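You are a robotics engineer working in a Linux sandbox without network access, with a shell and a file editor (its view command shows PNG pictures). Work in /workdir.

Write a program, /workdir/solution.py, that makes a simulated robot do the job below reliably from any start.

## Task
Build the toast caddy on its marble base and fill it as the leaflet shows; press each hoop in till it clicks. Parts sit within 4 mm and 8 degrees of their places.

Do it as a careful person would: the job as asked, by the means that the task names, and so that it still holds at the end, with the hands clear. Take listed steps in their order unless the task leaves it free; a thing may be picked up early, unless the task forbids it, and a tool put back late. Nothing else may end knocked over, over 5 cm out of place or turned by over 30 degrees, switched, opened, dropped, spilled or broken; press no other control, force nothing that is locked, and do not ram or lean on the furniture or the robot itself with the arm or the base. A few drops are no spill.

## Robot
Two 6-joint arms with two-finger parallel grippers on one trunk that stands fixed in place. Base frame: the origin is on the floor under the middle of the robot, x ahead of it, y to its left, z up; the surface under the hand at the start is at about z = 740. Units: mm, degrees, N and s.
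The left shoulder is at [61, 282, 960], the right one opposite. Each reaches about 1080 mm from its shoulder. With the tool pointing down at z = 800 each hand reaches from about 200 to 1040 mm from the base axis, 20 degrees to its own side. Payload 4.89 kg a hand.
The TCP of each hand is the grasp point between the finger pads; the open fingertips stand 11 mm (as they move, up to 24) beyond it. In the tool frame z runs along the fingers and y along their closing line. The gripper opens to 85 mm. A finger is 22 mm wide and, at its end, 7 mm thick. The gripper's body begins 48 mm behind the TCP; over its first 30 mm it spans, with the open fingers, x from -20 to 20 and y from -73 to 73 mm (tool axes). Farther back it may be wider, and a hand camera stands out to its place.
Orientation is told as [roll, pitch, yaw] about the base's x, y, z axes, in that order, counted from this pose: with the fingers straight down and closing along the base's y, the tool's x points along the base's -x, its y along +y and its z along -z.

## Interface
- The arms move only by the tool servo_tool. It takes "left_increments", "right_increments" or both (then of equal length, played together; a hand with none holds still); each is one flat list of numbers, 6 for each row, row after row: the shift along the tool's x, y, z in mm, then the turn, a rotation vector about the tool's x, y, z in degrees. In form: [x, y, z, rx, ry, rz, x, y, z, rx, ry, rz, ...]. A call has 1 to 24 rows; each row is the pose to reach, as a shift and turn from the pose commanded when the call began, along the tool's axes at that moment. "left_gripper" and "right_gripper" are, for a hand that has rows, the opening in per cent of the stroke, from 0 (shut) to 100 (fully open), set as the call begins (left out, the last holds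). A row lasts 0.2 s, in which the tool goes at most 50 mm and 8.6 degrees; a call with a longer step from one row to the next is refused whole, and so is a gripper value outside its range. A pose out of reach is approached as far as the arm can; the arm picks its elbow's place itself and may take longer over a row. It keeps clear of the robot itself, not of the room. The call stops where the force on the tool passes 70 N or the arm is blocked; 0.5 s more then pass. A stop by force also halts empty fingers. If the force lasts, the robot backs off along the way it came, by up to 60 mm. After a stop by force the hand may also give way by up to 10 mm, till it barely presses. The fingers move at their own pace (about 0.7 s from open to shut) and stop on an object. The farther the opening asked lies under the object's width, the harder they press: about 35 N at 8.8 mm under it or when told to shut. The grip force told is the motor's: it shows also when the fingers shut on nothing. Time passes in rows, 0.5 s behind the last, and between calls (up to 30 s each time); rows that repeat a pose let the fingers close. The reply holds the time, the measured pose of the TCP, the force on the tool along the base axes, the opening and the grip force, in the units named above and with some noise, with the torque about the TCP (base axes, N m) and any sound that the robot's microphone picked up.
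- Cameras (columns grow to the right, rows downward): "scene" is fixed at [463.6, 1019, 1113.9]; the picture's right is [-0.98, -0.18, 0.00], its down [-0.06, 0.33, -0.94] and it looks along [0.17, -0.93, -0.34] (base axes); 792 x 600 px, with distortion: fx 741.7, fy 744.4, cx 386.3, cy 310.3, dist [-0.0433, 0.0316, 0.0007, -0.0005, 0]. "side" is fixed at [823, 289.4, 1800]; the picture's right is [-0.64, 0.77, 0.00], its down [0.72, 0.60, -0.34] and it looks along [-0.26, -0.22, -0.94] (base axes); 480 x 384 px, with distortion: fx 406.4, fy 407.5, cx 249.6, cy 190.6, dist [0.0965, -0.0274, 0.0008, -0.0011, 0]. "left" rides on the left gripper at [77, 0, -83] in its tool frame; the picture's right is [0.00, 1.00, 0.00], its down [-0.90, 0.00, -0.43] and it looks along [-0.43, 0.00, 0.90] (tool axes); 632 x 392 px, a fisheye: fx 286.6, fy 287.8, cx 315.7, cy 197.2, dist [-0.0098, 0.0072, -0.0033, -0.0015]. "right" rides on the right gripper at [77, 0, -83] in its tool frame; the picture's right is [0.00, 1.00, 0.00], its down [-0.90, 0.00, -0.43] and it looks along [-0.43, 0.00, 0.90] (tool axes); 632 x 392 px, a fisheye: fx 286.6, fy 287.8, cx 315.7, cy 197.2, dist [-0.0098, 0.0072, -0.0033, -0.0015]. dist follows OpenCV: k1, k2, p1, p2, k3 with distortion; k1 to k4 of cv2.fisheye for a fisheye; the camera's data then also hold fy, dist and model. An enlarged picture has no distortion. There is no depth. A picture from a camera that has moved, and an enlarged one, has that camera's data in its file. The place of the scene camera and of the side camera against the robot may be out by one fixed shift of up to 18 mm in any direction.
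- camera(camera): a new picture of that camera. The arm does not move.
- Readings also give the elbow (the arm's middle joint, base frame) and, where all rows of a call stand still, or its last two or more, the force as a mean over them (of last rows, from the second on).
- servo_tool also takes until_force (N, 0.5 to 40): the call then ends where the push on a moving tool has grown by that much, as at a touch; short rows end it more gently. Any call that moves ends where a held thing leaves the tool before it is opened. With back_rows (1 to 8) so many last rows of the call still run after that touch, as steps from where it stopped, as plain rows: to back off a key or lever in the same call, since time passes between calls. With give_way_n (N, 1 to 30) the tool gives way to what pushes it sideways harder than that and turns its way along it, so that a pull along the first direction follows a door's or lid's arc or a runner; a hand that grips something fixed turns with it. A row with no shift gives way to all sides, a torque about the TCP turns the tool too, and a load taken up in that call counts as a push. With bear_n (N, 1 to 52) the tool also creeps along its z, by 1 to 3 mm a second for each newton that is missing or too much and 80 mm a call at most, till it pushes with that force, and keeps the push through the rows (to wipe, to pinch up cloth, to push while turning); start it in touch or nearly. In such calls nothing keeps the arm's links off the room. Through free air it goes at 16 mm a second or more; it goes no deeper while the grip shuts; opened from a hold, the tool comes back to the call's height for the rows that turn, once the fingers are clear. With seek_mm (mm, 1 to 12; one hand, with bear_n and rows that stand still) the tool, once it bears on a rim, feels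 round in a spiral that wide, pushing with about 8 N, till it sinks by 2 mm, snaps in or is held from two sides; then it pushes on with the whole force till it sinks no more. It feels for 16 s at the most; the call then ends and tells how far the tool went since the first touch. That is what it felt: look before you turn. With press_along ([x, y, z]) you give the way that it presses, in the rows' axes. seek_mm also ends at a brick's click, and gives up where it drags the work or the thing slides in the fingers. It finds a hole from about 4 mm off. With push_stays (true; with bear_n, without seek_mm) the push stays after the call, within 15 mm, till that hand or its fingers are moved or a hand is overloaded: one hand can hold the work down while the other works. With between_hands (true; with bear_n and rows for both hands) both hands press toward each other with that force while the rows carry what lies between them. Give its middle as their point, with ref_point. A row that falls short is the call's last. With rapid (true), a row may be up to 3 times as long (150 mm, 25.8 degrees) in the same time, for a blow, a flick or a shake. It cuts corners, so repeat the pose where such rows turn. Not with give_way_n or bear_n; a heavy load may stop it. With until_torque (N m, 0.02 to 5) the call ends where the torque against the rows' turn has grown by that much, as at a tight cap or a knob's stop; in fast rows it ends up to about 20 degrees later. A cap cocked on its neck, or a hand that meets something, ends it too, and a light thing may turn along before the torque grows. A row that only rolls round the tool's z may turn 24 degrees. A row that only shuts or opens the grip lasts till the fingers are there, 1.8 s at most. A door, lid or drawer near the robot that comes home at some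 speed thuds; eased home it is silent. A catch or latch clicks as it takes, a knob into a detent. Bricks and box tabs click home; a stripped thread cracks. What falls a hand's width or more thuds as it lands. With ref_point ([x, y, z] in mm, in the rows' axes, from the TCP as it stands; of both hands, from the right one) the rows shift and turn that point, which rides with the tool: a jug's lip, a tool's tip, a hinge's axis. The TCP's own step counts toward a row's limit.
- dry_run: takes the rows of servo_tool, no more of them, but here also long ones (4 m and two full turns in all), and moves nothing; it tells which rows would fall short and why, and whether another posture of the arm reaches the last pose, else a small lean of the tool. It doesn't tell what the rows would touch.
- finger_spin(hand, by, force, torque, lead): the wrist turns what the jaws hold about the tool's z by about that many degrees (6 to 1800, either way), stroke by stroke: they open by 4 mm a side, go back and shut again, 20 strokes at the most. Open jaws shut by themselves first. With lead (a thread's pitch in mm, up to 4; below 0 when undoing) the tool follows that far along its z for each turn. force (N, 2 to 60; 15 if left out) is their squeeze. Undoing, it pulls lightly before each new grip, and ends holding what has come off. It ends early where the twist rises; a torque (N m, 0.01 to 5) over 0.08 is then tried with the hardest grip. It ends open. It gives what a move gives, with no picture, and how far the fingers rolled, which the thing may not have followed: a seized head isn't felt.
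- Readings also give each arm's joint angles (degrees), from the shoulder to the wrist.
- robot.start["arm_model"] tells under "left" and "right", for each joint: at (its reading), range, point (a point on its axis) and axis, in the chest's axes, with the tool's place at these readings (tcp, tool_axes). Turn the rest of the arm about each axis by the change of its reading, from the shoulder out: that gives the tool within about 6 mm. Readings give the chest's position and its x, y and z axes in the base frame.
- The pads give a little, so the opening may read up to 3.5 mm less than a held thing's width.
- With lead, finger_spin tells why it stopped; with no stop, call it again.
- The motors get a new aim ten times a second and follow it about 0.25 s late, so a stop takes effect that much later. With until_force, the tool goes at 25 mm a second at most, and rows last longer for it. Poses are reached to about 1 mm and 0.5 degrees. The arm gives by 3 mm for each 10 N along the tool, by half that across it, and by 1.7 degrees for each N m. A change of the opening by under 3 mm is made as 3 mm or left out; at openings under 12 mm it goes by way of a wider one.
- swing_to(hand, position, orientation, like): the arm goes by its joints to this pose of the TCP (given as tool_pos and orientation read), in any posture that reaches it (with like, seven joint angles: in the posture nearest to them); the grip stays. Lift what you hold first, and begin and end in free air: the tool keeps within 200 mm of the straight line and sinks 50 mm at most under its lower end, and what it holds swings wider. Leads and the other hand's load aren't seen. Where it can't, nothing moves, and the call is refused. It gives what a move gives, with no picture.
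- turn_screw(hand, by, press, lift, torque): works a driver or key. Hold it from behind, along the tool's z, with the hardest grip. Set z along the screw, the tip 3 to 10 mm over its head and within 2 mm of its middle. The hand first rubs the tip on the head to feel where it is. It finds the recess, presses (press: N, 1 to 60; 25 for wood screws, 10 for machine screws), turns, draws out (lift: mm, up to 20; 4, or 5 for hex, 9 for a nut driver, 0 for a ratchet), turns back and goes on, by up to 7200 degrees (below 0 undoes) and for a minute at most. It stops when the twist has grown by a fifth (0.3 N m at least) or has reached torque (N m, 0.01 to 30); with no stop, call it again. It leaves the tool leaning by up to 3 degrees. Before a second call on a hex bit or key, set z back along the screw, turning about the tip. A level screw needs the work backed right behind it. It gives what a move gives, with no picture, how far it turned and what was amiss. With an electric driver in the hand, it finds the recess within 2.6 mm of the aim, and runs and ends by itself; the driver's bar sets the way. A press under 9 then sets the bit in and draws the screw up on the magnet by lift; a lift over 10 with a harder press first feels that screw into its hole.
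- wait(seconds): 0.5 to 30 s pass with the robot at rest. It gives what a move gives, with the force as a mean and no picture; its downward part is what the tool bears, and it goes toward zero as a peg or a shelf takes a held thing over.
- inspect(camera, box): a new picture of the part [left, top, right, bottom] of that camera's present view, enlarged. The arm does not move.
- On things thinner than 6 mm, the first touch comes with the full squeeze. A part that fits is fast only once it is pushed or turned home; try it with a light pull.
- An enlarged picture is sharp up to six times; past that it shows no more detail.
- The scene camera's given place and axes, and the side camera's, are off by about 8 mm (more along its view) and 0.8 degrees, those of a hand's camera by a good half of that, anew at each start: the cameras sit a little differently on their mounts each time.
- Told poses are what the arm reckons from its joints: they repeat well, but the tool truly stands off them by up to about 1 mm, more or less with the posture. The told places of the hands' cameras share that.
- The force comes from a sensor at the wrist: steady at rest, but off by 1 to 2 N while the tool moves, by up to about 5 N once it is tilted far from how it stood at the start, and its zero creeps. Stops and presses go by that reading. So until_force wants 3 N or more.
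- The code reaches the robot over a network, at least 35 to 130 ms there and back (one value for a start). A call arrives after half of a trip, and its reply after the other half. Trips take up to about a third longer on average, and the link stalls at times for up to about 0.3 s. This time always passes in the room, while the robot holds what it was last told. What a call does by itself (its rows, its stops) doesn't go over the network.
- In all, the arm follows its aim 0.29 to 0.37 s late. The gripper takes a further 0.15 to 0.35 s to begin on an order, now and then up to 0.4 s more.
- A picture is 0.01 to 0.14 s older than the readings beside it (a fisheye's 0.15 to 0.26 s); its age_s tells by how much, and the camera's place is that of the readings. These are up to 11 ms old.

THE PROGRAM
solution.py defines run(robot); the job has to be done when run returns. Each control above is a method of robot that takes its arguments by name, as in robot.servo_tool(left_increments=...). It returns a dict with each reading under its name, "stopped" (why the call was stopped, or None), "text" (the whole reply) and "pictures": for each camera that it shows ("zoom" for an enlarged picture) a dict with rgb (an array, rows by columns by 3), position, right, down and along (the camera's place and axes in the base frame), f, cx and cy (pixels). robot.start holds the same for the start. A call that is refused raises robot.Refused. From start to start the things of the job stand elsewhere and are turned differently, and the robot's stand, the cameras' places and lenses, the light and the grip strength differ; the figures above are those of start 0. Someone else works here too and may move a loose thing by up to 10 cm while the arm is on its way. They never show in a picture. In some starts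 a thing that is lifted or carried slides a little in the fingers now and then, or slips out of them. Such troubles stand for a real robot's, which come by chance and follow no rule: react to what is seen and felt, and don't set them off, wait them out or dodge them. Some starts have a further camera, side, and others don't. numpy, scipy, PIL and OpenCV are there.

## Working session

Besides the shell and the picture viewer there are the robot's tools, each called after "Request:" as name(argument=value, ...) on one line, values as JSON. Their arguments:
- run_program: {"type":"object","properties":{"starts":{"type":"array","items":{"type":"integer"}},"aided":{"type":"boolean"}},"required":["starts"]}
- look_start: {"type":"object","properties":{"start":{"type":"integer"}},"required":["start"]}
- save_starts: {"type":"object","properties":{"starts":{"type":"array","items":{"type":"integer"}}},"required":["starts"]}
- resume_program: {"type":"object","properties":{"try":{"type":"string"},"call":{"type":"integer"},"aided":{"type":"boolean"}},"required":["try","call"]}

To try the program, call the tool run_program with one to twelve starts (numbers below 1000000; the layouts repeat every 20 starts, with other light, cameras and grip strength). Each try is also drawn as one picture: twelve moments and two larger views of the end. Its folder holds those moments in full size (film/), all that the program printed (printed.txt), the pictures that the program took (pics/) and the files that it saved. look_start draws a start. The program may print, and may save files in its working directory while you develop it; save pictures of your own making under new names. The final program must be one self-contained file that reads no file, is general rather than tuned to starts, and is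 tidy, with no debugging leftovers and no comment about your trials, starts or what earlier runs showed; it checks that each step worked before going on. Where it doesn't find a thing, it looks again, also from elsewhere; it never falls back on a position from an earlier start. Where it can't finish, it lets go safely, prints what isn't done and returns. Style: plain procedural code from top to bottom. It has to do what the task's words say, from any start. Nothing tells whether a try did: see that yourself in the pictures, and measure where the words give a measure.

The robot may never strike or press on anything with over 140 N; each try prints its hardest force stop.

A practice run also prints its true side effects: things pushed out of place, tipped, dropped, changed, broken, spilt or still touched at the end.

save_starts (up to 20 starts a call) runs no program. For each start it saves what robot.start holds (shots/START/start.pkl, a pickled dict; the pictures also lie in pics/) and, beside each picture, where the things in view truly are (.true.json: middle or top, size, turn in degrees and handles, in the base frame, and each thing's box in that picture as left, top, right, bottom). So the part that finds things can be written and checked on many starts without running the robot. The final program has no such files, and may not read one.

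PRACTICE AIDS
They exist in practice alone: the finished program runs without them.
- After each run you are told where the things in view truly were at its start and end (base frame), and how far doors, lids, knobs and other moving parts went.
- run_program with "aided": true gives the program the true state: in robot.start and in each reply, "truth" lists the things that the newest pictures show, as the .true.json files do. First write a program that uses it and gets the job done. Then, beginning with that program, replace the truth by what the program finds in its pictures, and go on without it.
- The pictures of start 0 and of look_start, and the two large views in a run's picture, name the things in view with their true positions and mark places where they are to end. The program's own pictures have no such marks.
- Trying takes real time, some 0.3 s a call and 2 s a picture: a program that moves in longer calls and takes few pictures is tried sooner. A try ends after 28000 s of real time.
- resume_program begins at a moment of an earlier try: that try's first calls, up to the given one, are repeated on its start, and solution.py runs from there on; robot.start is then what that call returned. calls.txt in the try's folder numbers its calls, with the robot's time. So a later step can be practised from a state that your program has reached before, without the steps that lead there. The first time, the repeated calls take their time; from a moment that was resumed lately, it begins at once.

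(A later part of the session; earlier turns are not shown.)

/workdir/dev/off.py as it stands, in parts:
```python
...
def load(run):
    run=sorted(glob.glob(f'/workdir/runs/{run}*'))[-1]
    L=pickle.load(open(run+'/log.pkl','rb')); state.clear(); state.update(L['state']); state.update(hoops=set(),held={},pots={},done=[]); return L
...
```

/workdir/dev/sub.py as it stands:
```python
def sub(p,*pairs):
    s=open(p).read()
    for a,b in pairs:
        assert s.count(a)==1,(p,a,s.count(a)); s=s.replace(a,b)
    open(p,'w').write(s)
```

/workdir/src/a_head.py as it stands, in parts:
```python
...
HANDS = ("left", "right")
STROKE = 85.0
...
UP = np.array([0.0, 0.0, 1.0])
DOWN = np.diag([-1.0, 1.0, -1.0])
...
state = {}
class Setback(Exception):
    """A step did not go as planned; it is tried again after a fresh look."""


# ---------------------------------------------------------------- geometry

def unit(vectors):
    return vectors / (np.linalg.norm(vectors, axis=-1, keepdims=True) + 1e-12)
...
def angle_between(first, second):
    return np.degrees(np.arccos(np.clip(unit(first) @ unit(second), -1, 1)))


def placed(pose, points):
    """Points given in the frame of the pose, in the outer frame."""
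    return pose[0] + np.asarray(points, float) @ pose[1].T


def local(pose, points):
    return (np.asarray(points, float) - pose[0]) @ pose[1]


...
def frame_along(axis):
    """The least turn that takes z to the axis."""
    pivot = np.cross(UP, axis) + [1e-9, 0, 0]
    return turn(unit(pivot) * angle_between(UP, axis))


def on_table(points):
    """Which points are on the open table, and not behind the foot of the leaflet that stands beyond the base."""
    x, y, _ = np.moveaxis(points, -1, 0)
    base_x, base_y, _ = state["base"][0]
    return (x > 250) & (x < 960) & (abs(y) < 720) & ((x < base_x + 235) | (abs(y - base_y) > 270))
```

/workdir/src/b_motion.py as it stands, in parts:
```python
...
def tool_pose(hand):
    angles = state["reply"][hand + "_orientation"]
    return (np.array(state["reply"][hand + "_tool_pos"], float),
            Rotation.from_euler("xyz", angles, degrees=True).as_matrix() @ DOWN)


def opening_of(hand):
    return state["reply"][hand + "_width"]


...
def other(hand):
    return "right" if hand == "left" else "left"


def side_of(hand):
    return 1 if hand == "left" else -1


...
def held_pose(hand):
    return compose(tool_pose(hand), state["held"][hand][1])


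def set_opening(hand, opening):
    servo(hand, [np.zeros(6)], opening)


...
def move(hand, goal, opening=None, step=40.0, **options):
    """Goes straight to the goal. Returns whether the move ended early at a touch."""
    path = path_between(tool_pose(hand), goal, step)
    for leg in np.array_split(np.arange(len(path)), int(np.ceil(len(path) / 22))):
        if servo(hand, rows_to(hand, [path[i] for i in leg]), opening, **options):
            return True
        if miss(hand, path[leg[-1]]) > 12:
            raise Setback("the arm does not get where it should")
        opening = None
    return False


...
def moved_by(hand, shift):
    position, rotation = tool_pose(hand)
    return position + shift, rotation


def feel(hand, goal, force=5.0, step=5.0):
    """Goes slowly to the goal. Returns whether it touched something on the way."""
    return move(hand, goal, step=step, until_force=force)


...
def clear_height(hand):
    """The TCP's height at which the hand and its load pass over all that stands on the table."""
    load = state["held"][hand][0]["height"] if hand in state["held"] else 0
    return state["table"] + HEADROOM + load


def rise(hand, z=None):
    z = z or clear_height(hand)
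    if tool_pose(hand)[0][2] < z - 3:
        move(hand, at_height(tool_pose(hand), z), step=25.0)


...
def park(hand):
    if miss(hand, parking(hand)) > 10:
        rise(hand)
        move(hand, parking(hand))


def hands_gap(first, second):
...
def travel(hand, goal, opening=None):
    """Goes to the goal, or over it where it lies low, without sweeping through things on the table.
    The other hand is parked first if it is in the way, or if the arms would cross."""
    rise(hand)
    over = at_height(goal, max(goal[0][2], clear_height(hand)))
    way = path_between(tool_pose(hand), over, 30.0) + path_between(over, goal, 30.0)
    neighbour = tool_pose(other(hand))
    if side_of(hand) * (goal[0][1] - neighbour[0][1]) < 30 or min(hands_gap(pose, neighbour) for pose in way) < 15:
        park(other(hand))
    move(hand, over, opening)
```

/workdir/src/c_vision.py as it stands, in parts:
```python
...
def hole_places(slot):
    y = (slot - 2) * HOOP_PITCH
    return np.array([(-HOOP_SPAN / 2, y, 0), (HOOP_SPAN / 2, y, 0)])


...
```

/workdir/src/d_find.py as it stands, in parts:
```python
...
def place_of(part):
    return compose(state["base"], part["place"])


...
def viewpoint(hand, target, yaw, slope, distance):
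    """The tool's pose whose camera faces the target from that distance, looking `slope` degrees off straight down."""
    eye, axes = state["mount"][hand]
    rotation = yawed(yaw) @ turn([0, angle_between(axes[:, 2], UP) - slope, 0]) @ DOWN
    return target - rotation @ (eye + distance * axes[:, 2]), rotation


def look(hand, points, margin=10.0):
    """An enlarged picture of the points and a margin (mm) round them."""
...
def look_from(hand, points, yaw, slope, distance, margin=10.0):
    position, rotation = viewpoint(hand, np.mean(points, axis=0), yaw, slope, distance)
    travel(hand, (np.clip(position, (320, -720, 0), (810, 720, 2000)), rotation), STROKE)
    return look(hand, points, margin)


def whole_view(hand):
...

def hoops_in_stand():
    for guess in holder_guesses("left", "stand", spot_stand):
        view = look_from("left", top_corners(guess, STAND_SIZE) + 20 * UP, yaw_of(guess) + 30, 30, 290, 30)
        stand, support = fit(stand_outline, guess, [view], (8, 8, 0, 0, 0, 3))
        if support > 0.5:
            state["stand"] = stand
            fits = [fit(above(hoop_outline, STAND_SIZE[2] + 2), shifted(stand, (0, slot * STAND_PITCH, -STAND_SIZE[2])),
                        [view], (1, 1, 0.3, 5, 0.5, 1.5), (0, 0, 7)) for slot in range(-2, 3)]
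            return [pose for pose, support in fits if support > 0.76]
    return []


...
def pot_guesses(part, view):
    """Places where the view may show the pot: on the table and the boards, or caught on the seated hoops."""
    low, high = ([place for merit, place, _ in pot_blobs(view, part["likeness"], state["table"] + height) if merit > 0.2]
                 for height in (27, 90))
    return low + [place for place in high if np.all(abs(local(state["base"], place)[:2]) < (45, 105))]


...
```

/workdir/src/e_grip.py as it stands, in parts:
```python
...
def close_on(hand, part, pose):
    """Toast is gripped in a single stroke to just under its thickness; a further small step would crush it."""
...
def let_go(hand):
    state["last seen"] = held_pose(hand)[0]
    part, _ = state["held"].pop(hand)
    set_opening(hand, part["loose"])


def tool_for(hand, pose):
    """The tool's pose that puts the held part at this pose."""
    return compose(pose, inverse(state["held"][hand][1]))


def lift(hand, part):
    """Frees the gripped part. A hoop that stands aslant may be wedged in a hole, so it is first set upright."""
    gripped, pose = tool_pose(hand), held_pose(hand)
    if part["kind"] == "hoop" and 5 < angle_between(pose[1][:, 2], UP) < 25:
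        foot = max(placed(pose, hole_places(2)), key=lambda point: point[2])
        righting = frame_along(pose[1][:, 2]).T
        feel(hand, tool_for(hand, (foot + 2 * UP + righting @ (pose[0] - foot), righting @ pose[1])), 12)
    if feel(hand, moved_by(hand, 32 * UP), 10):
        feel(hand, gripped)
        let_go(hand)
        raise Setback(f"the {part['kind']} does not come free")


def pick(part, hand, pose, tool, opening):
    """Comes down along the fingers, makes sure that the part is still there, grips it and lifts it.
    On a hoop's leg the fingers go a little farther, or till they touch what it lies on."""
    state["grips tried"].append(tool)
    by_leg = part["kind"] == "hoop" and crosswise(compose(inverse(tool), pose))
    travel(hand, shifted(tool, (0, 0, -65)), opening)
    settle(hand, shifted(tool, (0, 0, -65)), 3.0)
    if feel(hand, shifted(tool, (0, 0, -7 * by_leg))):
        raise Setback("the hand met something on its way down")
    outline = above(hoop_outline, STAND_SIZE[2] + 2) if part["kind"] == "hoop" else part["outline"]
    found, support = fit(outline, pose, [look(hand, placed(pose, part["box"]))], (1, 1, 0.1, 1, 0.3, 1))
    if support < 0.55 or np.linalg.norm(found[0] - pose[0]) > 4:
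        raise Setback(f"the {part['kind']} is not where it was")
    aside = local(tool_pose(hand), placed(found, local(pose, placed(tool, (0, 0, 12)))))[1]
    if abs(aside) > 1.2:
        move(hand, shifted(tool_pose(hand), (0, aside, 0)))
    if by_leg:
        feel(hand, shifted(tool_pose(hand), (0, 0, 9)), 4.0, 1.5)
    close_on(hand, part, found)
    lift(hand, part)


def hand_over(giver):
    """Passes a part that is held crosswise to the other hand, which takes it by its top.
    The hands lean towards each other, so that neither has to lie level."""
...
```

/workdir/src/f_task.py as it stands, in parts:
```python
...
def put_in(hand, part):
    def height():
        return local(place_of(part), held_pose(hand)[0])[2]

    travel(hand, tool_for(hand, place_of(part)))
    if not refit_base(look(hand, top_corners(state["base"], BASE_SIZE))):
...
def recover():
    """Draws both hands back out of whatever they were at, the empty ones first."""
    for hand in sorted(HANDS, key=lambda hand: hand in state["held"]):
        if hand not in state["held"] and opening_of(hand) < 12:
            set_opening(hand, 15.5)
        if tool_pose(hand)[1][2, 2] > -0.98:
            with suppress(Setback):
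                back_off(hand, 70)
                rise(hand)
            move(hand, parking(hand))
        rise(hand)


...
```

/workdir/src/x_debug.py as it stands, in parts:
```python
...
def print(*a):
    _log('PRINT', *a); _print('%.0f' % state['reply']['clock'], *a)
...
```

```bash
cd /workdir && d=$(ls -d runs/029*110*); head -20 $d/log.txt | cut -c1-400; d=$(ls -d runs/029*111*); grep -n "PRINT" $d/log.txt | head; n=$(grep -n "PRINT" $d/log.txt | head -1 | cut -d: -f1); sed -n "$((n-32)),$((n+10))p" $d/log.txt | cut -c1-260
```

```text
   0.0 #0 > calibrate_camera ['right']
   0.0 #0 > find_base ['right']
   4.9 #1   servo left 9 {} [479.7, 499.6, 1040.2] [0.0, -0.1, 0.0] F [0.4, -1.5, -0.2] w 85.3 0.0   
   7.9 #2   servo right 12 {'right_gripper': 100.0} [713.1, 116.6, 939.4] [0.2, 14.5, -3.7] F [0.3, 0.7, 0.0] w 85.3 0.0   clock: 7.9 left_tool_pos: [479.6, 499.5, 1040.2] left_orientation: [0.0, 0.0, 0.0] left_wrist_force: [-0.3, -1.0, 0.4] left_wrist_torque: [0.14, -0.03, 0.0] left_width: 85.3 left_gripper_force: 0.0 left_joint angles: [-29.0, -10.1, 0.0, 114.3, 104.3, 90.0, -29.0] left_elbow: [
   7.9 #2 PRINT right camera: the arm does not get where it should
   7.9 #2 > recover []
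   9.2 #3   servo right 6 {} [713.8, 115.4, 946.3] [0.4, 14.2, -3.7] F [0.2, 0.8, -0.4] w 85.3 0.0   clock: 9.2 left_tool_pos: [479.7, 499.6, 1040.1] left_orientation: [0.0, 0.0, 0.0] left_wrist_force: [-0.2, -0.9, 0.3] left_wrist_torque: [0.12, -0.01, 0.0] left_width: 85.3 left_gripper_force: 0.0 left_joint angles: [-29.0, -10.1, 0.0, 114.3, 104.2, 90.0, -29.0] left_elbow: [-2.3, 377.9, 1377.8] r
  13.8 #4   servo right 19 {} [478.1, -499.8, 1041.1] [0.0, 0.3, 0.0] F [-0.2, -0.1, 0.0] w 85.3 0.1   
  13.8 #4 > calibrate_camera ['right']
  13.8 #4 > find_base ['right']
  18.5 #5   servo right 20 {'right_gripper': 100.0} [713.8, 114.8, 939.4] [0.1, 14.7, -4.2] F [-0.1, 0.7, -0.4] w 85.3 0.1   clock: 18.5 left_tool_pos: [479.6, 499.6, 1040.1] left_orientation: [0.0, 0.0, 0.0] left_wrist_force: [-0.8, -0.5, 0.1] left_wrist_torque: [0.04, -0.07, -0.01] left_width: 85.3 left_gripper_force: 0.1 left_joint angles: [-29.0, -10.1, 0.0, 114.3, 104.2, 90.0, -29.0] left_elb
  18.5 #5 PRINT right camera: the arm does not get where it should
  18.5 #5 > recover []
  19.7 #6   servo right 6 {} [714.5, 112.8, 947.8] [0.3, 14.5, -4.2] F [0.1, 1.2, -0.6] w 85.3 0.1   clock: 19.7 left_tool_pos: [479.7, 499.6, 1040.1] left_orientation: [0.0, 0.0, 0.0] left_wrist_force: [-0.7, -0.6, -0.1] left_wrist_torque: [0.07, -0.06, -0.02] left_width: 85.3 left_gripper_force: 0.0 left_joint angles: [-29.0, -10.1, 0.0, 114.3, 104.2, 90.0, -29.0] left_elbow: [-2.3, 377.9, 1377.
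  24.3 #7   servo right 19 {} [480.6, -500.5, 1038.8] [0.0, 0.0, 0.1] F [0.1, 0.5, 0.2] w 85.3 0.0   
  24.3 #7 > calibrate_camera ['right']
  24.3 #7 > find_base ['right']
  29.0 #8   servo right 20 {'right_gripper': 100.0} [712.2, 115.7, 940.6] [0.4, 14.9, -4.1] F [0.3, 0.6, 0.1] w 85.3 0.1   clock: 29.0 left_tool_pos: [479.7, 499.6, 1040.1] left_orientation: [0.0, 0.0, 0.0] left_wrist_force: [0.3, -1.0, -0.3] left_wrist_torque: [0.14, 0.06, -0.01] left_width: 85.3 left_gripper_force: 0.1 left_joint angles: [-29.1, -10.1, 0.0, 114.3, 104.2, 90.0, -29.0] left_elbow:
  29.0 #8 PRINT right camera: the arm does not get where it should
  29.0 #8 > recover []
54:  70.6 #38 PRINT hoop 1: the hoop does not go in
95: 156.2 #80 PRINT hoop 1: the marble base is not to be seen
105: 171.4 #85 PRINT hoop 1: the hoop slipped out of the fingers
151: 222.8 #111 PRINT hoop 1: the hoop does not come free
183: 255.9 #128 PRINT hoop 1: the hoop does not come free
215: 289.1 #145 PRINT hoop 1: the hoop does not come free
251: 327.9 #164 PRINT hoop 1: the hoop slipped out of the fingers
287: 366.8 #185 PRINT hoop 1: the hoop slipped out of the fingers
292: 370.6 #187 PRINT Not done: hoop 1, hoop 2, hoop 3, hoop 4, hoop 5, butter pot, jam pot, slice 1, slice 2, slice 3, slice 4
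  36.8 #18 FIT7 calibrate base_outline [7] sup 1.00 [693.8, 58.3, 761.2] [0.3, -0.3, 15.1] delta [0.5, -2.7, -0.9] [0.3, -0.3, 0.0] ERR [-0.1, -0.7, -0.8] true yaw 15.0 tilt 0
  36.8 #18 FIT8 calibrate base_outline [8] sup 1.00 [692.7, 60.6, 760.8] [0.3, -0.6, 15.1] delta [0.0, -0.1, -1.3] [0.3, -0.6, 0.0] ERR [-1.2, 1.7, -1.2] true yaw 15.0 tilt 0
  36.8 #18 FIT9 calibrate base_outline [9] sup 0.97 [694.9, 62.3, 761.1] [-0.0, -0.4, 15.2] delta [2.6, 0.9, -1.0] [-0.0, -0.4, 0.1] ERR [1.0, 3.3, -0.9] true yaw 15.0 tilt 0
  36.8 #18 > install ['hoop 1']
  39.9 #19   servo left 10 {'left_gripper': 100.0} [500.8, 220.1, 1049.4] [-0.2, -0.3, -0.3] F [0.2, -0.5, 0.3] w 85.1 0.1   
  42.8 #21   servo left 7 {'left_gripper': 100.0} [562.6, 331.9, 957.2] [0.2, -4.6, 30.2] F [0.6, -0.1, -0.6] w 85.1 0.1   
  42.8 #22 FIT10 hoops_in_stand stand_outline [11] sup 0.94 [622.5, 358.8, 764.1] [0.0, -0.0, -1.1] delta [3.5, -3.2, 0.0] [0.0, -0.0, -1.1] 
  42.8 #22 FIT11 hoops_in_stand hoop_outline [11] sup 0.81 [620.0, 259.7, 750.0] [0.1, -0.1, -1.1] delta [-0.6, 0.8, -0.1] [0.1, -0.1, 0.1] ERR [-0.0, 1.7, 0.2] true yaw -1.0 tilt 0
  42.8 #22 FIT12 hoops_in_stand hoop_outline [11] sup 0.89 [620.9, 308.8, 750.0] [-0.3, -0.1, -1.8] delta [-0.6, -0.1, -0.0] [-0.3, -0.1, -0.6] ERR [-0.1, 0.9, 0.2] true yaw -1.0 tilt 0
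  42.8 #22 FIT13 hoops_in_stand hoop_outline [11] sup 0.88 [622.4, 359.2, 750.1] [0.1, 0.0, -1.0] delta [-0.2, 0.4, -0.0] [0.1, 0.0, 0.2] ERR [-0.6, 1.1, 0.3] true yaw -1.0 tilt 0
  42.8 #22 FIT14 hoops_in_stand hoop_outline [11] sup 0.96 [623.5, 408.7, 750.1] [-0.3, -0.0, -0.8] delta [-0.0, -0.1, -0.0] [-0.3, -0.0, 0.3] ERR [-0.5, 0.9, 0.3] true yaw -1.0 tilt 0
  42.8 #22 FIT15 hoops_in_stand hoop_outline [11] sup 0.98 [624.6, 458.7, 750.0] [-0.1, 0.0, -0.9] delta [0.1, -0.1, -0.0] [-0.1, 0.0, 0.2] ERR [-0.4, 0.7, 0.2] true yaw -1.0 tilt 0
  42.8 #23 GRIP 5 left [620.0, 259.7, 750.0] [0.1, -0.1, -1.1] tool [619.9 259.6 825.5] yaw/tilt [-1.  0. -0. -0.] open 32.0 clear 20.8 cpu 0.0
  42.8 #23 > pick ['hoop 1', 'left', 32.0]
  45.3 #24   servo left 7 {'left_gripper': 37.6} [619.7, 259.1, 890.6] [0.2, -0.1, -1.2] F [-0.9, 0.0, -0.4] w 32.0 0.1   
  49.2 #25   servo left 16 {'until_force': 5.0} [620.0, 259.3, 825.4] [0.2, -0.2, -1.2] F [-0.1, -0.1, 0.9] w 32.0 0.0   
  49.2 #26 FIT16 pick hoop_outline [12] sup 0.96 [619.8, 259.1, 750.0] [0.0, -0.1, -1.2] delta [-0.2, -0.6, -0.0] [-0.0, -0.0, -0.1] ERR [-0.3, 1.1, 0.2] true yaw -1.0 tilt 0
  50.9 #27   servo left 1 {'left_gripper': 0.0} [619.9, 259.3, 825.4] [0.2, -0.2, -1.2] F [-0.3, 0.4, 0.8] w 4.9 25.3   
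  53.5 #28   servo left 9 {'until_force': 10} [619.9, 259.9, 857.4] [0.2, -0.2, -1.2] F [-0.1, -0.1, -1.5] w 4.9 25.5   
  53.5 #28 > put_in ['left', 'hoop 1']
  55.3 #29   servo left 5 {} [619.7, 259.8, 924.0] [0.2, -0.2, -1.2] F [-0.6, -0.2, -1.2] w 4.9 25.5   
  57.4 #30   servo left 7 {} [682.7, 107.3, 924.1] [-0.1, 0.2, 15.0] F [-0.4, 0.0, -0.6] w 4.9 25.4   
  57.4 #31 FIT17 refit_base base_outline [13] sup 0.95 [695.2, 60.7, 762.1] [0.0, -0.0, 15.2] delta [0.4, 0.3, -0.0] [0.0, -0.0, 0.0] ERR [1.2, 1.7, 0.1] true yaw 15.0 tilt 0
  61.3 #32   servo right 15 {'right_gripper': 100.0} [644.5, -50.1, 933.6] [0.3, -32.3, 76.9] F [0.4, -0.6, -1.1] w 85.1 0.1   
  61.3 #32 > line_up ['left', 'hoop 1']
  65.7 #33   servo left 18 {'until_force': 5.0} [683.1, 107.1, 844.0] [-0.1, 0.2, 15.0] F [-0.2, 0.1, 0.5] w 4.9 25.5   
  65.7 #34 FIT18 refit_base base_outline [14] sup 0.96 [694.9, 60.2, 762.1] [0.0, -0.0, 15.2] delta [-0.4, -0.5, -0.0] [0.0, -0.0, -0.0] ERR [0.9, 1.2, 0.1] true yaw 15.0 tilt 0
  65.7 #35 FIT19 registered base_outline [15] sup 0.95 [694.9, 59.2, 762.3] [-0.1, -0.1, 15.0] delta [-0.2, -1.0, 0.2] [-0.1, -0.1, -0.1] ERR [1.0, 0.2, 0.3] true yaw 15.0 tilt 0
  65.7 #35 FIT20 fit_or_widen hoop_outline [14, 15] sup 0.76 [682.9, 106.9, 768.7] [0.1, 0.4, 15.5] delta [0.5, 0.4, 0.2] [0.4, 0.1, 0.5] ERR [0.1, 0.9, -0.1] true yaw 15.0 tilt 1
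  67.4 #36   servo left 3 {} [682.1, 107.4, 844.0] [-0.3, -0.2, 15.0] F [-0.2, -0.6, 0.1] w 4.9 25.2   
  69.2 #37   servo left 8 {'until_force': 5.0} [682.4, 106.6, 828.1] [-0.4, -0.3, 15.0] F [-0.2, -2.5, -0.3] w 4.9 25.3 stopped in row 6 (left hand): the force on the tool changed by as much as was asked; the commanded pose now li snap 
  70.6 #38   servo left 4 {'until_force': 12} [682.4, 106.6, 828.0] [-0.4, -0.3, 15.0] F [0.0, -1.2, 0.6] w 4.9 25.4 stopped in row 4 (left hand): the force on the tool changed by as much as was asked; the commanded pose now li  
  70.6 #38 PRINT hoop 1: the hoop does not go in
  70.6 #38 > recover []
  72.6 #39   servo right 6 {} [636.4, -86.3, 992.9] [0.3, -32.3, 76.9] F [1.3, -0.8, -1.8] w 85.1 0.0   
  76.1 #40   servo right 14 {} [479.8, -500.1, 1039.5] [0.0, -0.1, 0.0] F [-0.1, 0.7, -0.1] w 85.1 0.1   
  78.1 #41   servo left 6 {} [682.7, 107.6, 923.3] [-0.3, -0.2, 15.0] F [-0.4, 0.2, -12.3] w 4.9 25.9   
  78.1 #41 > install ['hoop 1']
  78.1 #41 > put_in ['left', 'hoop 1']
  79.5 #42   servo left 3 {} [682.2, 106.1, 923.2] [-0.3, -0.2, 15.0] F [0.0, -0.3, -11.5] w 4.9 25.6   
  79.5 #43 FIT21 refit_base base_outline [16] sup 0.07 [693.9, 59.3, 762.1] [0.0, -0.0, 15.3] delta [-1.2, -0.6, 0.0] [0.0, 0.0, 0.1] ERR [10.9, -43.7, -75.9] true yaw 15.0 tilt 37
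  79.5 #43 > find_base ['right']
  83.2 #44   servo left 14 {} [479.8, 500.7, 1038.5] [-0.1, -0.2, 0.2] F [0.3, -0.1, -11.8] w 4.9 25.4   
```

```bash
cd /workdir && cat dev/show.py | head -40; python3 dev/show.py 029_start114 3 600 v0 v1 v2 v5 v9 f17
```

```text
exec(open('/workdir/dev/off.py').read())
# show.py run cols cell f12 v3 ...
L=load(sys.argv[1]); ims=[]
for a in sys.argv[4:]:
    if a[0]=='v': ims.append(label(getview(L,int(a[1:]))['rgb'][:,:,::-1].copy(),a))
    else:
        f,o,V=getfit(L,int(a[1:]))
        for v in V: ims.append(label(draw(v,o,f['pose']),'%s v%d %.2f'%(a,v['id'],f['support'])))
sheet(ims,int(sys.argv[2]),int(sys.argv[3]))
```

View /workdir/v/a.png

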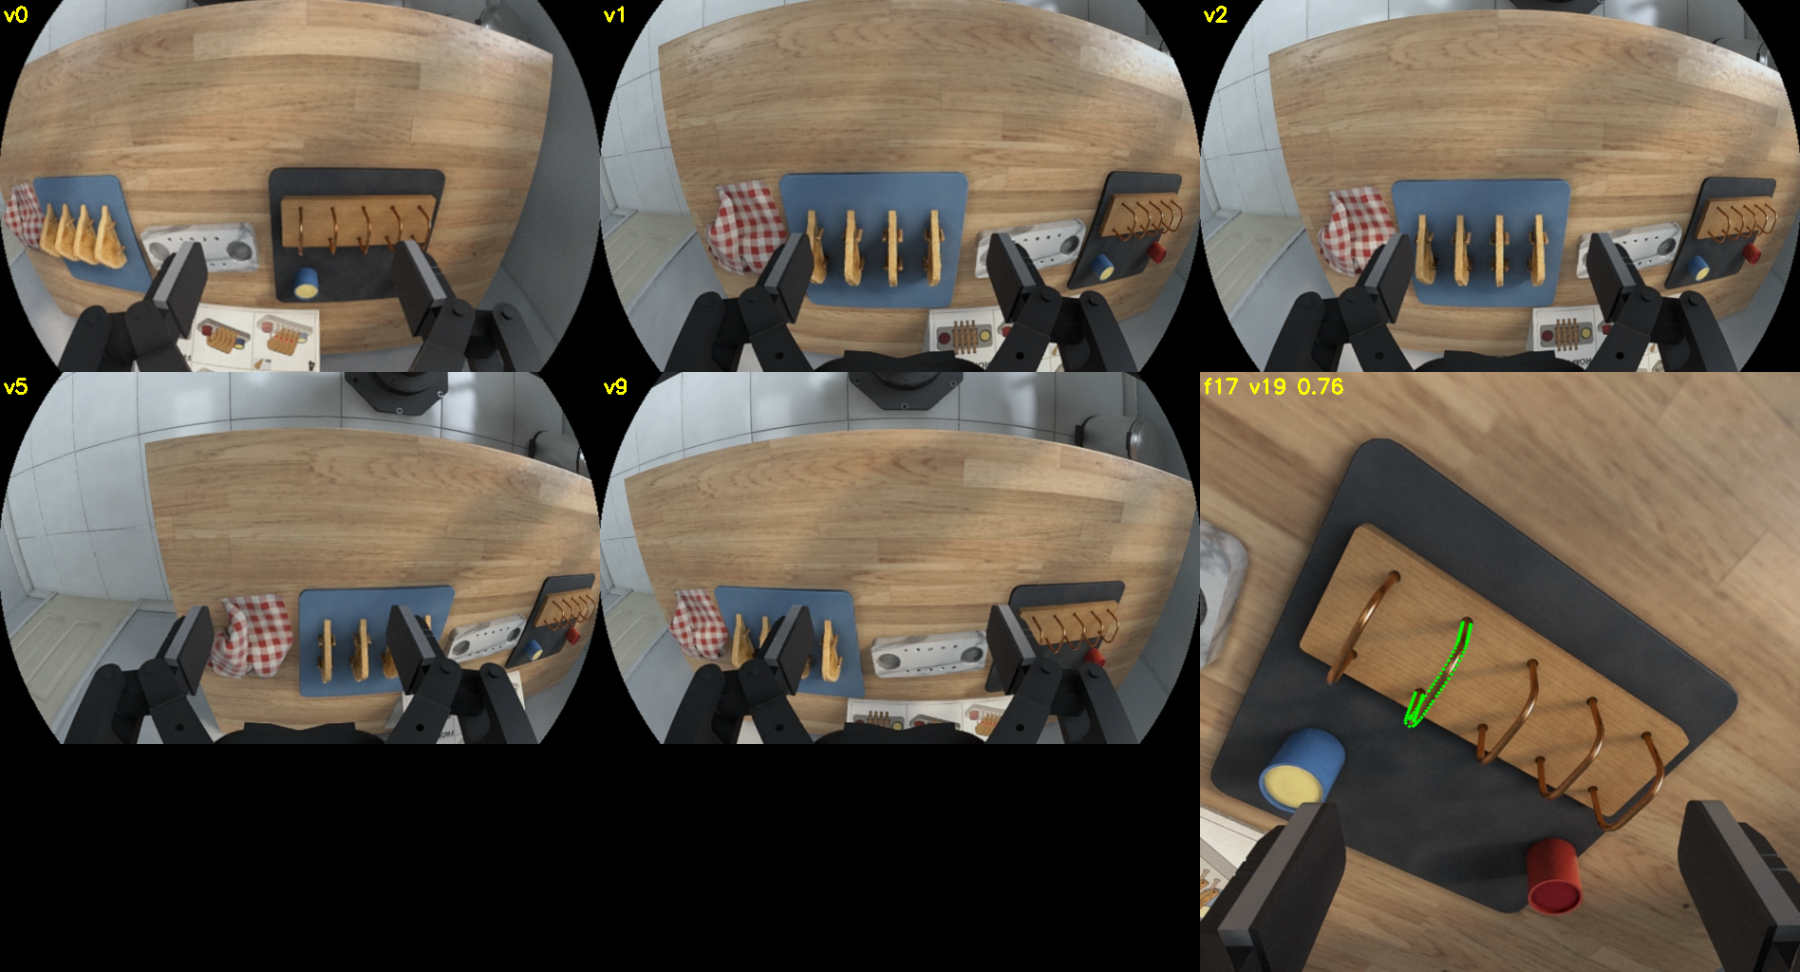

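```bash
cd /workdir && cat > /tmp/ed.py <<'EOF'
exec(open('dev/sub.py').read())
sub('src/a_head.py',
('''    """A step did not go as planned; it is tried again after a fresh look."""
''','''    """A step did not go as planned; it is tried again after a fresh look."""


class OutOfReach(Setback):
    """The arm fell short of a pose."""
'''),
('''def on_table(points):''','''def over_base(point):
    return np.all(abs(local(state["base"], point)[:2]) < (45, 105))


def on_table(points):'''))
sub('src/b_motion.py',
('raise Setback("the arm does not get where it should")','raise OutOfReach("the arm does not get where it should")'))
sub('src/d_find.py',
('''    position, rotation = viewpoint(hand, np.mean(points, axis=0), yaw, slope, distance)
    travel(hand, (np.clip(position, (320, -720, 0), (810, 720, 2000)), rotation), STROKE)
    return look(hand, points, margin)
''','''    position, rotation = viewpoint(hand, np.mean(points, axis=0), yaw, slope, distance)
    with suppress(OutOfReach):
        travel(hand, (np.clip(position, (320, -720, 0), (810, 720, 2000)), rotation), STROKE)
    return look(hand, points, margin)
'''),
('''        park(other(hand))
        travel(hand, (np.array([x, y * side_of(hand), state["table"] + 310.0]), DOWN), STROKE)
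''','''        park(other(hand))
        with suppress(OutOfReach):
            travel(hand, (np.array([x, y * side_of(hand), state["table"] + 310.0]), DOWN), STROKE)
'''),
('''def hoops_in_stand():
''','''def hoops_in_stand():
    """After a grip that failed, a hoop may lean in the stand, so each has to match more closely."""
    needed = 0.76 if state["grips tried"] else 0.6
'''),
('if support > 0.76]','if support > needed]'),
('''[place for place in high if np.all(abs(local(state["base"], place)[:2]) < (45, 105))]''','[place for place in high if over_base(place)]'))
sub('src/e_grip.py',
('''def lift(hand, part):
    """Frees the gripped part. A hoop that stands aslant may be wedged in a hole, so it is first set upright."""
    gripped, pose = tool_pose(hand), held_pose(hand)
    if part["kind"] == "hoop" and 5 < angle_between(pose[1][:, 2], UP) < 25:
        foot = max(placed(pose, hole_places(2)), key=lambda point: point[2])
        righting = frame_along(pose[1][:, 2]).T
        feel(hand, tool_for(hand, (foot + 2 * UP + righting @ (pose[0] - foot), righting @ pose[1])), 12)
    if feel(hand, moved_by(hand, 32 * UP), 10):
        feel(hand, gripped)
        let_go(hand)
        raise Setback(f"the {part['kind']} does not come free")
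''','''def set_upright(hand):
    """Rights a gripped hoop that stands aslant, since it may be wedged in a hole."""
    pose = held_pose(hand)
    if 5 < angle_between(pose[1][:, 2], UP) < 25:
        foot = max(placed(pose, hole_places(2)), key=lambda point: point[2])
        righting = frame_along(pose[1][:, 2]).T
        feel(hand, tool_for(hand, (foot + 2 * UP + righting @ (pose[0] - foot), righting @ pose[1])), 12)


def lift(hand, rest):
    """Lifts the held part with too little force to take the base along.
    If it is stuck, the tool goes back to the pose of rest and lets go."""
    kind = state["held"][hand][0]["kind"]
    if feel(hand, moved_by(hand, 32 * UP), 6.5 if over_base(held_pose(hand)[0]) else 10):
        feel(hand, rest)
        let_go(hand)
        raise Setback(f"the {kind} does not come free")
'''),
('''    close_on(hand, part, found)
    lift(hand, part)
''','''    close_on(hand, part, found)
    gripped = tool_pose(hand)
    if part["kind"] == "hoop":
        set_upright(hand)
    lift(hand, gripped)
'''))
sub('src/f_task.py',
('''        rise(hand)
        move(hand, goal, STROKE)
''','''        rise(hand)
        with suppress(OutOfReach):
            move(hand, goal, STROKE)
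'''),
('''    def height():
        return local(place_of(part), held_pose(hand)[0])[2]
''','''    def height():
        """How far the part still has to go; a click tells better than the tool's pose."""
        return 0 if state["clicked"] else local(place_of(part), held_pose(hand)[0])[2]
'''),
('''    """Draws both hands back out of whatever they were at, the empty ones first."""
    for hand in sorted(HANDS, key=lambda hand: hand in state["held"]):
        if hand not in state["held"] and opening_of(hand) < 12:
            set_opening(hand, 15.5)
''','''    """Draws both hands back out of whatever they were at, the empty ones first."""
    for hand in sorted(HANDS, key=lambda hand: hand in state["held"]):
        if hand not in state["held"] and opening_of(hand) < 12:
            set_opening(hand, 15.5)
        if hand in state["held"] and tool_pose(hand)[0][2] < clear_height(hand) - 32:
            with suppress(Setback):
                lift(hand, tool_pose(hand))
'''))
EOF
python3 /tmp/ed.py && ./build.sh && python3 - <<'EOF'
import json,glob
for s in range(40):
    f=glob.glob(f'/workdir/shots/{s}/**/*scene*.true.json',recursive=True)
    if not f: continue
    d=json.load(open(f[0]))
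    T=d if isinstance(d,list) else d.get('things',d)
    o=[]
    for t in T:
        n=t['name']
        if 'marble' in n or 'butter' in n or 'jam' in n: o.append((n[:6],[round(x) for x in t['centre'][:2]],t.get('yaw')))
    print(s,o)
EOF
```

```text
1804 solution.py
0 [('marble', [670, 97], -4.0), ('red ja', [499, 416], -93.0), ('blue b', [599, 571], -144.0)]
1 [('marble', [654, -17], 2.0), ('red ja', [776, 102], 2.0), ('blue b', [775, 313], 8.0)]
2 [('marble', [586, -71], 2.0), ('red ja', [539, 416], -171.0), ('blue b', [687, 360], 22.0)]
3 [('marble', [568, 26], 0.0), ('red ja', [675, 174], -171.0), ('blue b', [640, 258], 98.0)]
4 [('marble', [645, -5], 11.0), ('red ja', [501, 173], 91.0), ('blue b', [529, 255], 83.0)]
5 [('marble', [648, -54], -2.0), ('red ja', [533, -30], 81.0), ('blue b', [603, 404], 153.0)]
6 [('marble', [644, -2], 7.0), ('red ja', [697, 245], 61.0), ('blue b', [705, 413], 85.0)]
7 [('marble', [675, 37], 8.0), ('red ja', [720, 389], 104.0), ('blue b', [600, 519], -23.0)]
8 [('marble', [578, 147], -8.0), ('red ja', [465, 259], -28.0), ('blue b', [463, 535], 177.0)]
9 [('marble', [598, 51], -18.0), ('red ja', [759, 23], 3.0), ('blue b', [446, 405], -95.0)]
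10 [('marble', [718, 133], -6.0), ('red ja', [607, 172], -102.0), ('blue b', [866, 533], -25.0)]
11 [('marble', [694, 59], 15.0), ('red ja', [555, 106], -89.0), ('blue b', [775, 452], -146.0)]
12 [('marble', [569, -71], 5.0), ('red ja', [631, 96], -161.0), ('blue b', [451, 26], 129.0)]
13 [('marble', [697, 94], -34.0), ('red ja', [853, 375], -51.0), ('blue b', [769, 391], 87.0)]
14 [('marble', [744, 38], 4.0), ('red ja', [795, 456], -157.0), ('blue b', [805, 240], -145.0)]
15 [('marble', [704, 95], -6.0), ('red ja', [567, 354], 168.0), ('blue b', [851, 145], -79.0)]
16 [('marble', [648, 95], 4.0), ('red ja', [665, 581], 67.0), ('blue b', [744, 506], 43.0)]
17 [('marble', [615, 51], -2.0), ('red ja', [729, 424], 32.0), ('blue b', [715, 149], 5.0)]
18 [('marble', [625, 76], -3.0), ('red ja', [650, 543], -86.0), ('blue b', [736, 150], -88.0)]
19 [('marble', [573, -63], 9.0), ('red ja', [685, -159], 77.0), ('blue b', [716, 261], 38.0)]
20 [('marble', [670, 97], -4.0), ('red ja', [498, 416], -93.0), ('blue b', [599, 571], -144.0)]
21 [('marble', [654, -17], 2.0), ('red ja', [775, 103], 2.0), ('blue b', [775, 313], 8.0)]
22 [('marble', [586, -71], 2.0), ('red ja', [539, 416], -171.0), ('blue b', [687, 360], 22.0)]
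23 [('marble', [568, 26], 0.0), ('red ja', [675, 174], -171.0), ('blue b', [640, 258], 98.0)]
24 [('marble', [645, -5], 11.0), ('red ja', [501, 173], 91.0), ('blue b', [529, 256], 83.0)]
25 [('marble', [648, -54], -2.0), ('red ja', [533, -30], 81.0), ('blue b', [603, 404], 153.0)]
26 [('marble', [644, -2], 7.0), ('red ja', [697, 245], 61.0), ('blue b', [705, 413], 84.0)]
27 [('marble', [675, 38], 8.0), ('red ja', [720, 389], 104.0), ('blue b', [600, 519], -23.0)]
28 [('marble', [578, 147], -8.0), ('red ja', [465, 259], -28.0), ('blue b', [463, 535], 177.0)]
29 [('marble', [598, 51], -18.0), ('red ja', [759, 23], 3.0), ('blue b', [446, 405], -95.0)]
30 [('marble', [718, 133], -6.0), ('red ja', [607, 172], -102.0), ('blue b', [866, 533], -25.0)]
31 [('marble', [694, 59], 15.0), ('red ja', [555, 106], -89.0), ('blue b', [775, 452], -146.0)]
32 [('marble', [569, -71], 5.0), ('red ja', [631, 96], -161.0), ('blue b', [451, 26], 129.0)]
33 [('marble', [697, 94], -34.0), ('red ja', [853, 376], -51.0), ('blue b', [769, 391], 87.0)]
34 [('marble', [744, 38], 4.0), ('red ja', [795, 456], -157.0), ('blue b', [804, 240], -145.0)]
35 [('marble', [704, 95], -6.0), ('red ja', [567, 354], 168.0), ('blue b', [851, 145], -79.0)]
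36 [('marble', [648, 95], 4.0), ('red ja', [665, 581], 67.0), ('blue b', [744, 506], 43.0)]
37 [('marble', [615, 51], -2.0), ('red ja', [729, 424], 32.0), ('blue b', [715, 149], 5.0)]
38 [('marble', [625, 76], -3.0), ('red ja', [650, 543], -86.0), ('blue b', [736, 150], -87.0)]
39 [('marble', [573, -63], 9.0), ('red ja', [685, -159], 77.0), ('blue b', [716, 261], 38.0)]
```

Request:
run_program(starts=[110,111,114], aided=true)

```text
start 110: the program ran to its end; ended at 513 s after 308 calls; force stops 0; side effects: none; picture: runs/030_start110/film.png
truly, at the start (base frame, mm): marble caddy base middle [718.0, 133.0, 751.0], turned -6.0 degrees; red jam pot middle [607.0, 172.0, 762.0], turned -102.0 degrees; blue butter pot middle [866.0, 533.0, 772.0], turned -25.0 degrees; toast triangle middle [725.0, -56.0, 788.0], turned 0.0 degrees; toast triangle middle [725.0, -122.0, 788.0], turned 0.0 degrees; toast triangle middle [725.0, -188.0, 788.0], turned 0.0 degrees; toast triangle middle [725.0, -254.0, 788.0], turned 0.0 degrees; copper hoop middle [667.0, 532.0, 783.0], turned 3.0 degrees; copper hoop middle [670.0, 482.0, 783.0], turned 3.0 degrees; copper hoop middle [673.0, 433.0, 783.0], turned 3.0 degrees; copper hoop middle [676.0, 383.0, 783.0], turned 3.0 degrees; copper hoop middle [679.0, 333.0, 783.0], turned 3.0 degrees; blue cooling board middle [744.0, -155.0, 759.0], turned -90.0 degrees; napkin middle [726.0, -420.0, 763.0], its own corners [[733.0, -435.0, 741.0], [789.0, -501.0, 745.0], [802.0, -429.0, 771.0], [607.0, -333.0, 743.0]], 23% lying open; black parts board middle [733.0, 436.0, 752.0], turned -87.0 degrees; leaflet middle [998.0, 167.0, 873.0], turned -90.0 degrees
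truly, at the end (base frame, mm): marble caddy base middle [717.0, 132.0, 751.0], turned -6.0 degrees; red jam pot middle [709.0, 49.0, 768.0], turned -15.0 degrees; blue butter pot middle [726.0, 214.0, 768.0], turned -117.0 degrees; toast triangle middle [721.0, 169.0, 800.0], turned -6.0 degrees; toast triangle middle [718.0, 144.0, 800.0], turned -6.0 degrees; toast triangle middle [714.0, 122.0, 800.0], turned -6.0 degrees; toast triangle middle [712.0, 98.0, 800.0], turned -6.0 degrees; copper hoop middle [712.0, 85.0, 779.0], turned -6.0 degrees; copper hoop middle [715.0, 109.0, 779.0], turned -6.0 degrees; copper hoop middle [717.0, 132.0, 779.0], turned -6.0 degrees; copper hoop middle [720.0, 156.0, 779.0], turned -6.0 degrees; copper hoop middle [722.0, 180.0, 779.0], turned -6.0 degrees; napkin middle [726.0, -420.0, 763.0], its own corners [[733.0, -435.0, 741.0], [789.0, -501.0, 745.0], [802.0, -429.0, 771.0], [607.0, -333.0, 743.0]], 23% lying open; black parts board middle [733.0, 436.0, 752.0], turned -87.0 degrees
513 The caddy is built and filled.

start 111: the program ran to its end; ended at 512 s after 317 calls; force stops 0; side effects: none; picture: runs/030_start111/film.png
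truly, at the start (base frame, mm): marble caddy base middle [694.0, 59.0, 751.0], turned 15.0 degrees; red jam pot middle [555.0, 106.0, 762.0], turned -89.0 degrees; blue butter pot middle [775.0, 452.0, 772.0], turned -146.0 degrees; toast triangle middle [657.0, -143.0, 788.0], turned -2.0 degrees; toast triangle middle [654.0, -209.0, 788.0], turned -2.0 degrees; toast triangle middle [651.0, -275.0, 788.0], turned -2.0 degrees; toast triangle middle [649.0, -341.0, 788.0], turned -2.0 degrees; copper hoop middle [625.0, 458.0, 783.0], turned -1.0 degrees; copper hoop middle [624.0, 408.0, 783.0], turned -1.0 degrees; copper hoop middle [623.0, 358.0, 783.0], turned -1.0 degrees; copper hoop middle [621.0, 308.0, 783.0], turned -1.0 degrees; copper hoop middle [620.0, 258.0, 783.0], turned -1.0 degrees; black parts board middle [683.0, 357.0, 752.0], turned -91.0 degrees; blue cooling board middle [672.0, -243.0, 759.0], turned -92.0 degrees; napkin middle [676.0, -520.0, 763.0], its own corners [[683.0, -535.0, 741.0], [739.0, -601.0, 745.0], [752.0, -529.0, 771.0], [557.0, -433.0, 743.0]], 23% lying open
truly, at the end (base frame, mm): marble caddy base middle [695.0, 59.0, 751.0], turned 15.0 degrees; red jam pot middle [715.0, -21.0, 768.0], turned 21.0 degrees; blue butter pot middle [674.0, 139.0, 768.0], turned 148.0 degrees; toast triangle middle [685.0, 94.0, 800.0], turned 16.0 degrees; toast triangle middle [691.0, 71.0, 800.0], turned 16.0 degrees; toast triangle middle [698.0, 48.0, 800.0], turned 16.0 degrees; toast triangle middle [704.0, 25.0, 800.0], turned 16.0 degrees; copper hoop middle [707.0, 13.0, 779.0], turned 15.0 degrees; copper hoop middle [701.0, 36.0, 779.0], turned 15.0 degrees; copper hoop middle [695.0, 59.0, 779.0], turned 15.0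 degrees; copper hoop middle [688.0, 82.0, 779.0], turned 15.0 degrees; copper hoop middle [682.0, 105.0, 779.0], turned 15.0 degrees; napkin middle [676.0, -520.0, 763.0], its own corners [[683.0, -535.0, 741.0], [739.0, -601.0, 745.0], [752.0, -529.0, 771.0], [557.0, -433.0, 743.0]], 23% lying open; black parts board middle [683.0, 357.0, 752.0], turned -91.0 degrees; blue cooling board middle [672.0, -243.0, 759.0], turned -92.0 degrees
203 hoop 5: the hoop slipped out of the fingers
512 The caddy is built and filled.

start 114: the program ran to its end; ended at 523 s after 325 calls; force stops 0; side effects: none; picture: runs/030_start114/film.png
truly, at the start (base frame, mm): marble caddy base middle [744.0, 38.0, 751.0], turned 4.0 degrees; red jam pot middle [795.0, 456.0, 772.0], turned -157.0 degrees; blue butter pot middle [805.0, 240.0, 772.0], turned -145.0 degrees; toast triangle middle [725.0, -156.0, 788.0], turned 0.0 degrees; toast triangle middle [725.0, -222.0, 788.0], turned 0.0 degrees; toast triangle middle [725.0, -288.0, 788.0], turned 0.0 degrees; toast triangle middle [725.0, -354.0, 788.0], turned 0.0 degrees; copper hoop middle [678.0, 429.0, 783.0], turned 0.0 degrees; copper hoop middle [678.0, 379.0, 783.0], turned 0.0 degrees; copper hoop middle [678.0, 329.0, 783.0], turned 0.0 degrees; copper hoop middle [678.0, 279.0, 783.0], turned 0.0 degrees; copper hoop middle [677.0, 229.0, 783.0], turned 0.0 degrees; blue cooling board middle [744.0, -255.0, 759.0], turned -90.0 degrees; black parts board middle [738.0, 329.0, 752.0], turned -90.0 degrees
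truly, at the end (base frame, mm): marble caddy base middle [744.0, 38.0, 751.0], turned 4.0 degrees; red jam pot middle [750.0, -45.0, 768.0], turned -63.0 degrees; blue butter pot middle [737.0, 120.0, 768.0], turned 129.0 degrees; toast triangle middle [741.0, 74.0, 800.0], turned 4.0 degrees; toast triangle middle [742.0, 50.0, 800.0], turned 5.0 degrees; toast triangle middle [743.0, 26.0, 800.0], turned 5.0 degrees; toast triangle middle [745.0, 2.0, 800.0], turned 5.0 degrees; copper hoop middle [747.0, -10.0, 779.0], turned 4.0 degrees; copper hoop middle [745.0, 14.0, 779.0], turned 4.0 degrees; copper hoop middle [744.0, 38.0, 779.0], turned 4.0 degrees; copper hoop middle [742.0, 61.0, 779.0], turned 5.0 degrees; copper hoop middle [740.0, 85.0, 779.0], turned 4.0 degrees; napkin middle [726.0, -520.0, 763.0], its own corners [[733.0, -535.0, 741.0], [789.0, -601.0, 745.0], [802.0, -529.0, 771.0], [607.0, -433.0, 743.0]], 23% lying open; black parts board middle [738.0, 329.0, 752.0], turned -90.0 degrees
523 The caddy is built and filled.
```

```bash
cd /workdir && python3 dev/margins.py 030 | cut -c1-220; grep -n "clock:" runs/030_start1*/log.txt | cut -c1-170; grep -n -A12 "hoop 5: the hoop slipped" runs/030_start111/log.txt | cut -c1-200 | head -30
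```

```text
030_start110 snaps 5 thuds 0 maxF 12 slides [('hoop', np.float64(4.1), np.float64(3.8))]  END real 554 s cpu 12 s
030_start111 snaps 5 thuds 0 maxF 12 slides []  END real 565 s cpu 12 s
030_start114 snaps 5 thuds 0 maxF 15 slides []  END real 575 s cpu 18 s
calibrate                          base   n= 24 low [(0.96, '110', '4'), (0.97, '114', '9'), (0.98, '111', '9')] med 1.00 maxerr (np.float64(6.5), '110', '9')
examine_pot                        pot    n= 12 low [(0.94, '114', '96'), (0.95, '110', '93'), (0.95, '110', '94')] med 0.97 maxerr (np.float64(1.5), '111', '98')
find_base                          base   n= 11 low [(0.09, '114', '3'), (0.17, '114', '0'), (0.17, '114', '1')] med 0.99 maxerr (np.float64(6.4), '110', '5')
find_toast                         toast  n= 30 low [(0.04, '114', '125'), (0.05, '114', '137'), (0.07, '110', '123')] med 0.11 maxerr (np.float64(1.0), '114', '138')
fit_or_widen/line_up               hoop   n= 16 low [(0.66, '114', '67'), (0.67, '110', '79'), (0.68, '110', '76')] med 0.73 maxerr (np.float64(1.3), '111', '48')
fit_or_widen/line_up               pot    n=  6 low [(0.7, '110', '89'), (0.7, '114', '91'), (0.7, '111', '93')] med 0.72 maxerr (np.float64(1.8), '111', '103')
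fit_or_widen/line_up               toast  n= 12 low [(0.77, '110', '108'), (0.77, '110', '129'), (0.78, '110', '141')] med 0.81 maxerr (np.float64(2.9), '114', '143')
fit_or_widen/pose_in_seat          hoop   n= 15 low [(0.97, '114', '56'), (0.98, '111', '65'), (0.98, '114', '42')] med 0.98 maxerr (np.float64(1.2), '114', '28')
fit_or_widen/pose_in_seat          pot    n=  6 low [(0.88, '110', '92'), (0.92, '111', '96'), (0.92, '114', '94')] med 0.94 maxerr (np.float64(2.0), '111', '106')
fit_or_widen/pose_in_seat          toast  n= 12 low [(0.75, '110', '144'), (0.78, '110', '111'), (0.79, '110', '132')] med 0.86 maxerr (np.float64(1.1), '114', '113')
hoops_in_stand                     hoop   n= 80 low [(0.05, '111', '39'), (0.06, '111', '77'), (0.06, '110', '70')] med 0.87 maxerr (np.float64(1.8), '111', '41')
hoops_in_stand                     stand  n= 16 low [(0.92, '114', '15'), (0.94, '111', '10'), (0.94, '111', '24')] med 0.96 maxerr (0, '114', '71')
pick                               hoop   n= 16 low [(0.8, '110', '30'), (0.81, '110', '44'), (0.83, '110', '16')] med 0.91 maxerr (np.float64(1.6), '111', '44')
pick                               pot    n=  6 low [(0.97, '110', '95'), (0.97, '111', '99'), (0.98, '114', '87')] med 0.98 maxerr (np.float64(1.1), '110', '85')
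pick                               toast  n= 12 low [(0.93, '110', '114'), (0.95, '110', '125'), (0.95, '114', '106')] med 0.96 maxerr (np.float64(0.7), '114', '127')
refit_base                         base   n=100 low [(0.57, '111', '146'), (0.59, '114', '144'), (0.6, '110', '138')] med 0.89 maxerr (np.float64(1.8), '111', '17')
registered                         base   n= 67 low [(0.54, '114', '145'), (0.55, '110', '143'), (0.58, '111', '147')] med 0.79 maxerr (np.float64(1.4), '114', '142')
runs/030_start110/log.txt:4:   7.8 #2   servo right 12 {'right_gripper': 100.0} [713.3, 116.7, 938.7] [0.2, 14.6, -3.9] F [0.3, 0.7, 0.1] w 85.3 0.0   clock: 7.8 left_too
192: 203.4 #131 PRINT hoop 5: the hoop slipped out of the fingers
193- 203.4 #131 > recover []
194- 204.7 #132   servo left 1 {'left_gripper': 18.2} [624.3, 458.7, 857.8] [0.1, 0.1, -1.0] F [-0.3, -0.7, 0.2] w 16.0 0.0   
195- 206.1 #133   servo left 3 {} [624.3, 458.4, 871.7] [0.1, 0.1, -1.0] F [0.3, -0.7, 0.2] w 16.0 0.0   
196- 208.1 #134   servo right 6 {} [653.6, -155.2, 993.0] [0.1, -32.2, 77.2] F [-0.5, -0.9, -0.7] w 85.1 0.1   
197- 211.6 #135   servo right 14 {} [480.0, -500.1, 1039.9] [0.1, -0.1, -0.1] F [-1.6, 1.0, 0.8] w 85.1 0.1   
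198- 211.6 #135 > install ['hoop 5']
199- 213.8 #136   servo left 7 {'left_gripper': 100.0} [566.2, 329.6, 957.6] [0.2, -4.8, 28.8] F [-0.6, 0.0, -0.3] w 85.1 0.0   
200- 213.8 #137 FIT73 hoops_in_stand stand_outline [41] sup 0.98 [622.8, 359.0, 764.1] [0.0, -0.0, -1.2] delta [-0.0, 0.2, 0.0] [0.0, -0.0, -0.0] 
201- 213.8 #137 FIT74 hoops_in_stand hoop_outline [41] sup 0.10 [620.7, 258.9, 750.2] [-5.4, 0.0, -0.9] delta [0.0, -0.1, 0.0] [-5.4, 0.0, 0.3] ERR [-61.2, 156.0, 4.2] true yaw 15.0 tilt 0
202- 213.8 #137 FIT75 hoops_in_stand hoop_outline [41] sup 0.07 [621.7, 308.8, 750.1] [-3.3, 0.0, -1.3] delta [-0.1, -0.2, 0.0] [-3.3, 0.0, -0.1] ERR [-3.2, -149.2, 0.3] true yaw -1.0 tilt 3
203- 213.8 #137 FIT76 hoops_in_stand hoop_outline [41] sup 0.12 [622.3, 359.6, 750.1] [1.4, -0.0, -1.2] delta [-0.5, 0.6, -0.0] [1.4, -0.0, -0.1] ERR [-2.8, -101.2, 0.3] true yaw -1.0 tilt 3
204- 213.8 #137 FIT77 hoops_in_stand hoop_outline [41] sup 0.06 [623.9, 408.2, 750.4] [-8.7, -0.2, -1.2] delta [0.1, -0.8, 0.2] [-8.7, -0.2, -0.0] ERR [-1.1, -46.8, 0.2] true yaw -1.0 tilt 3
```

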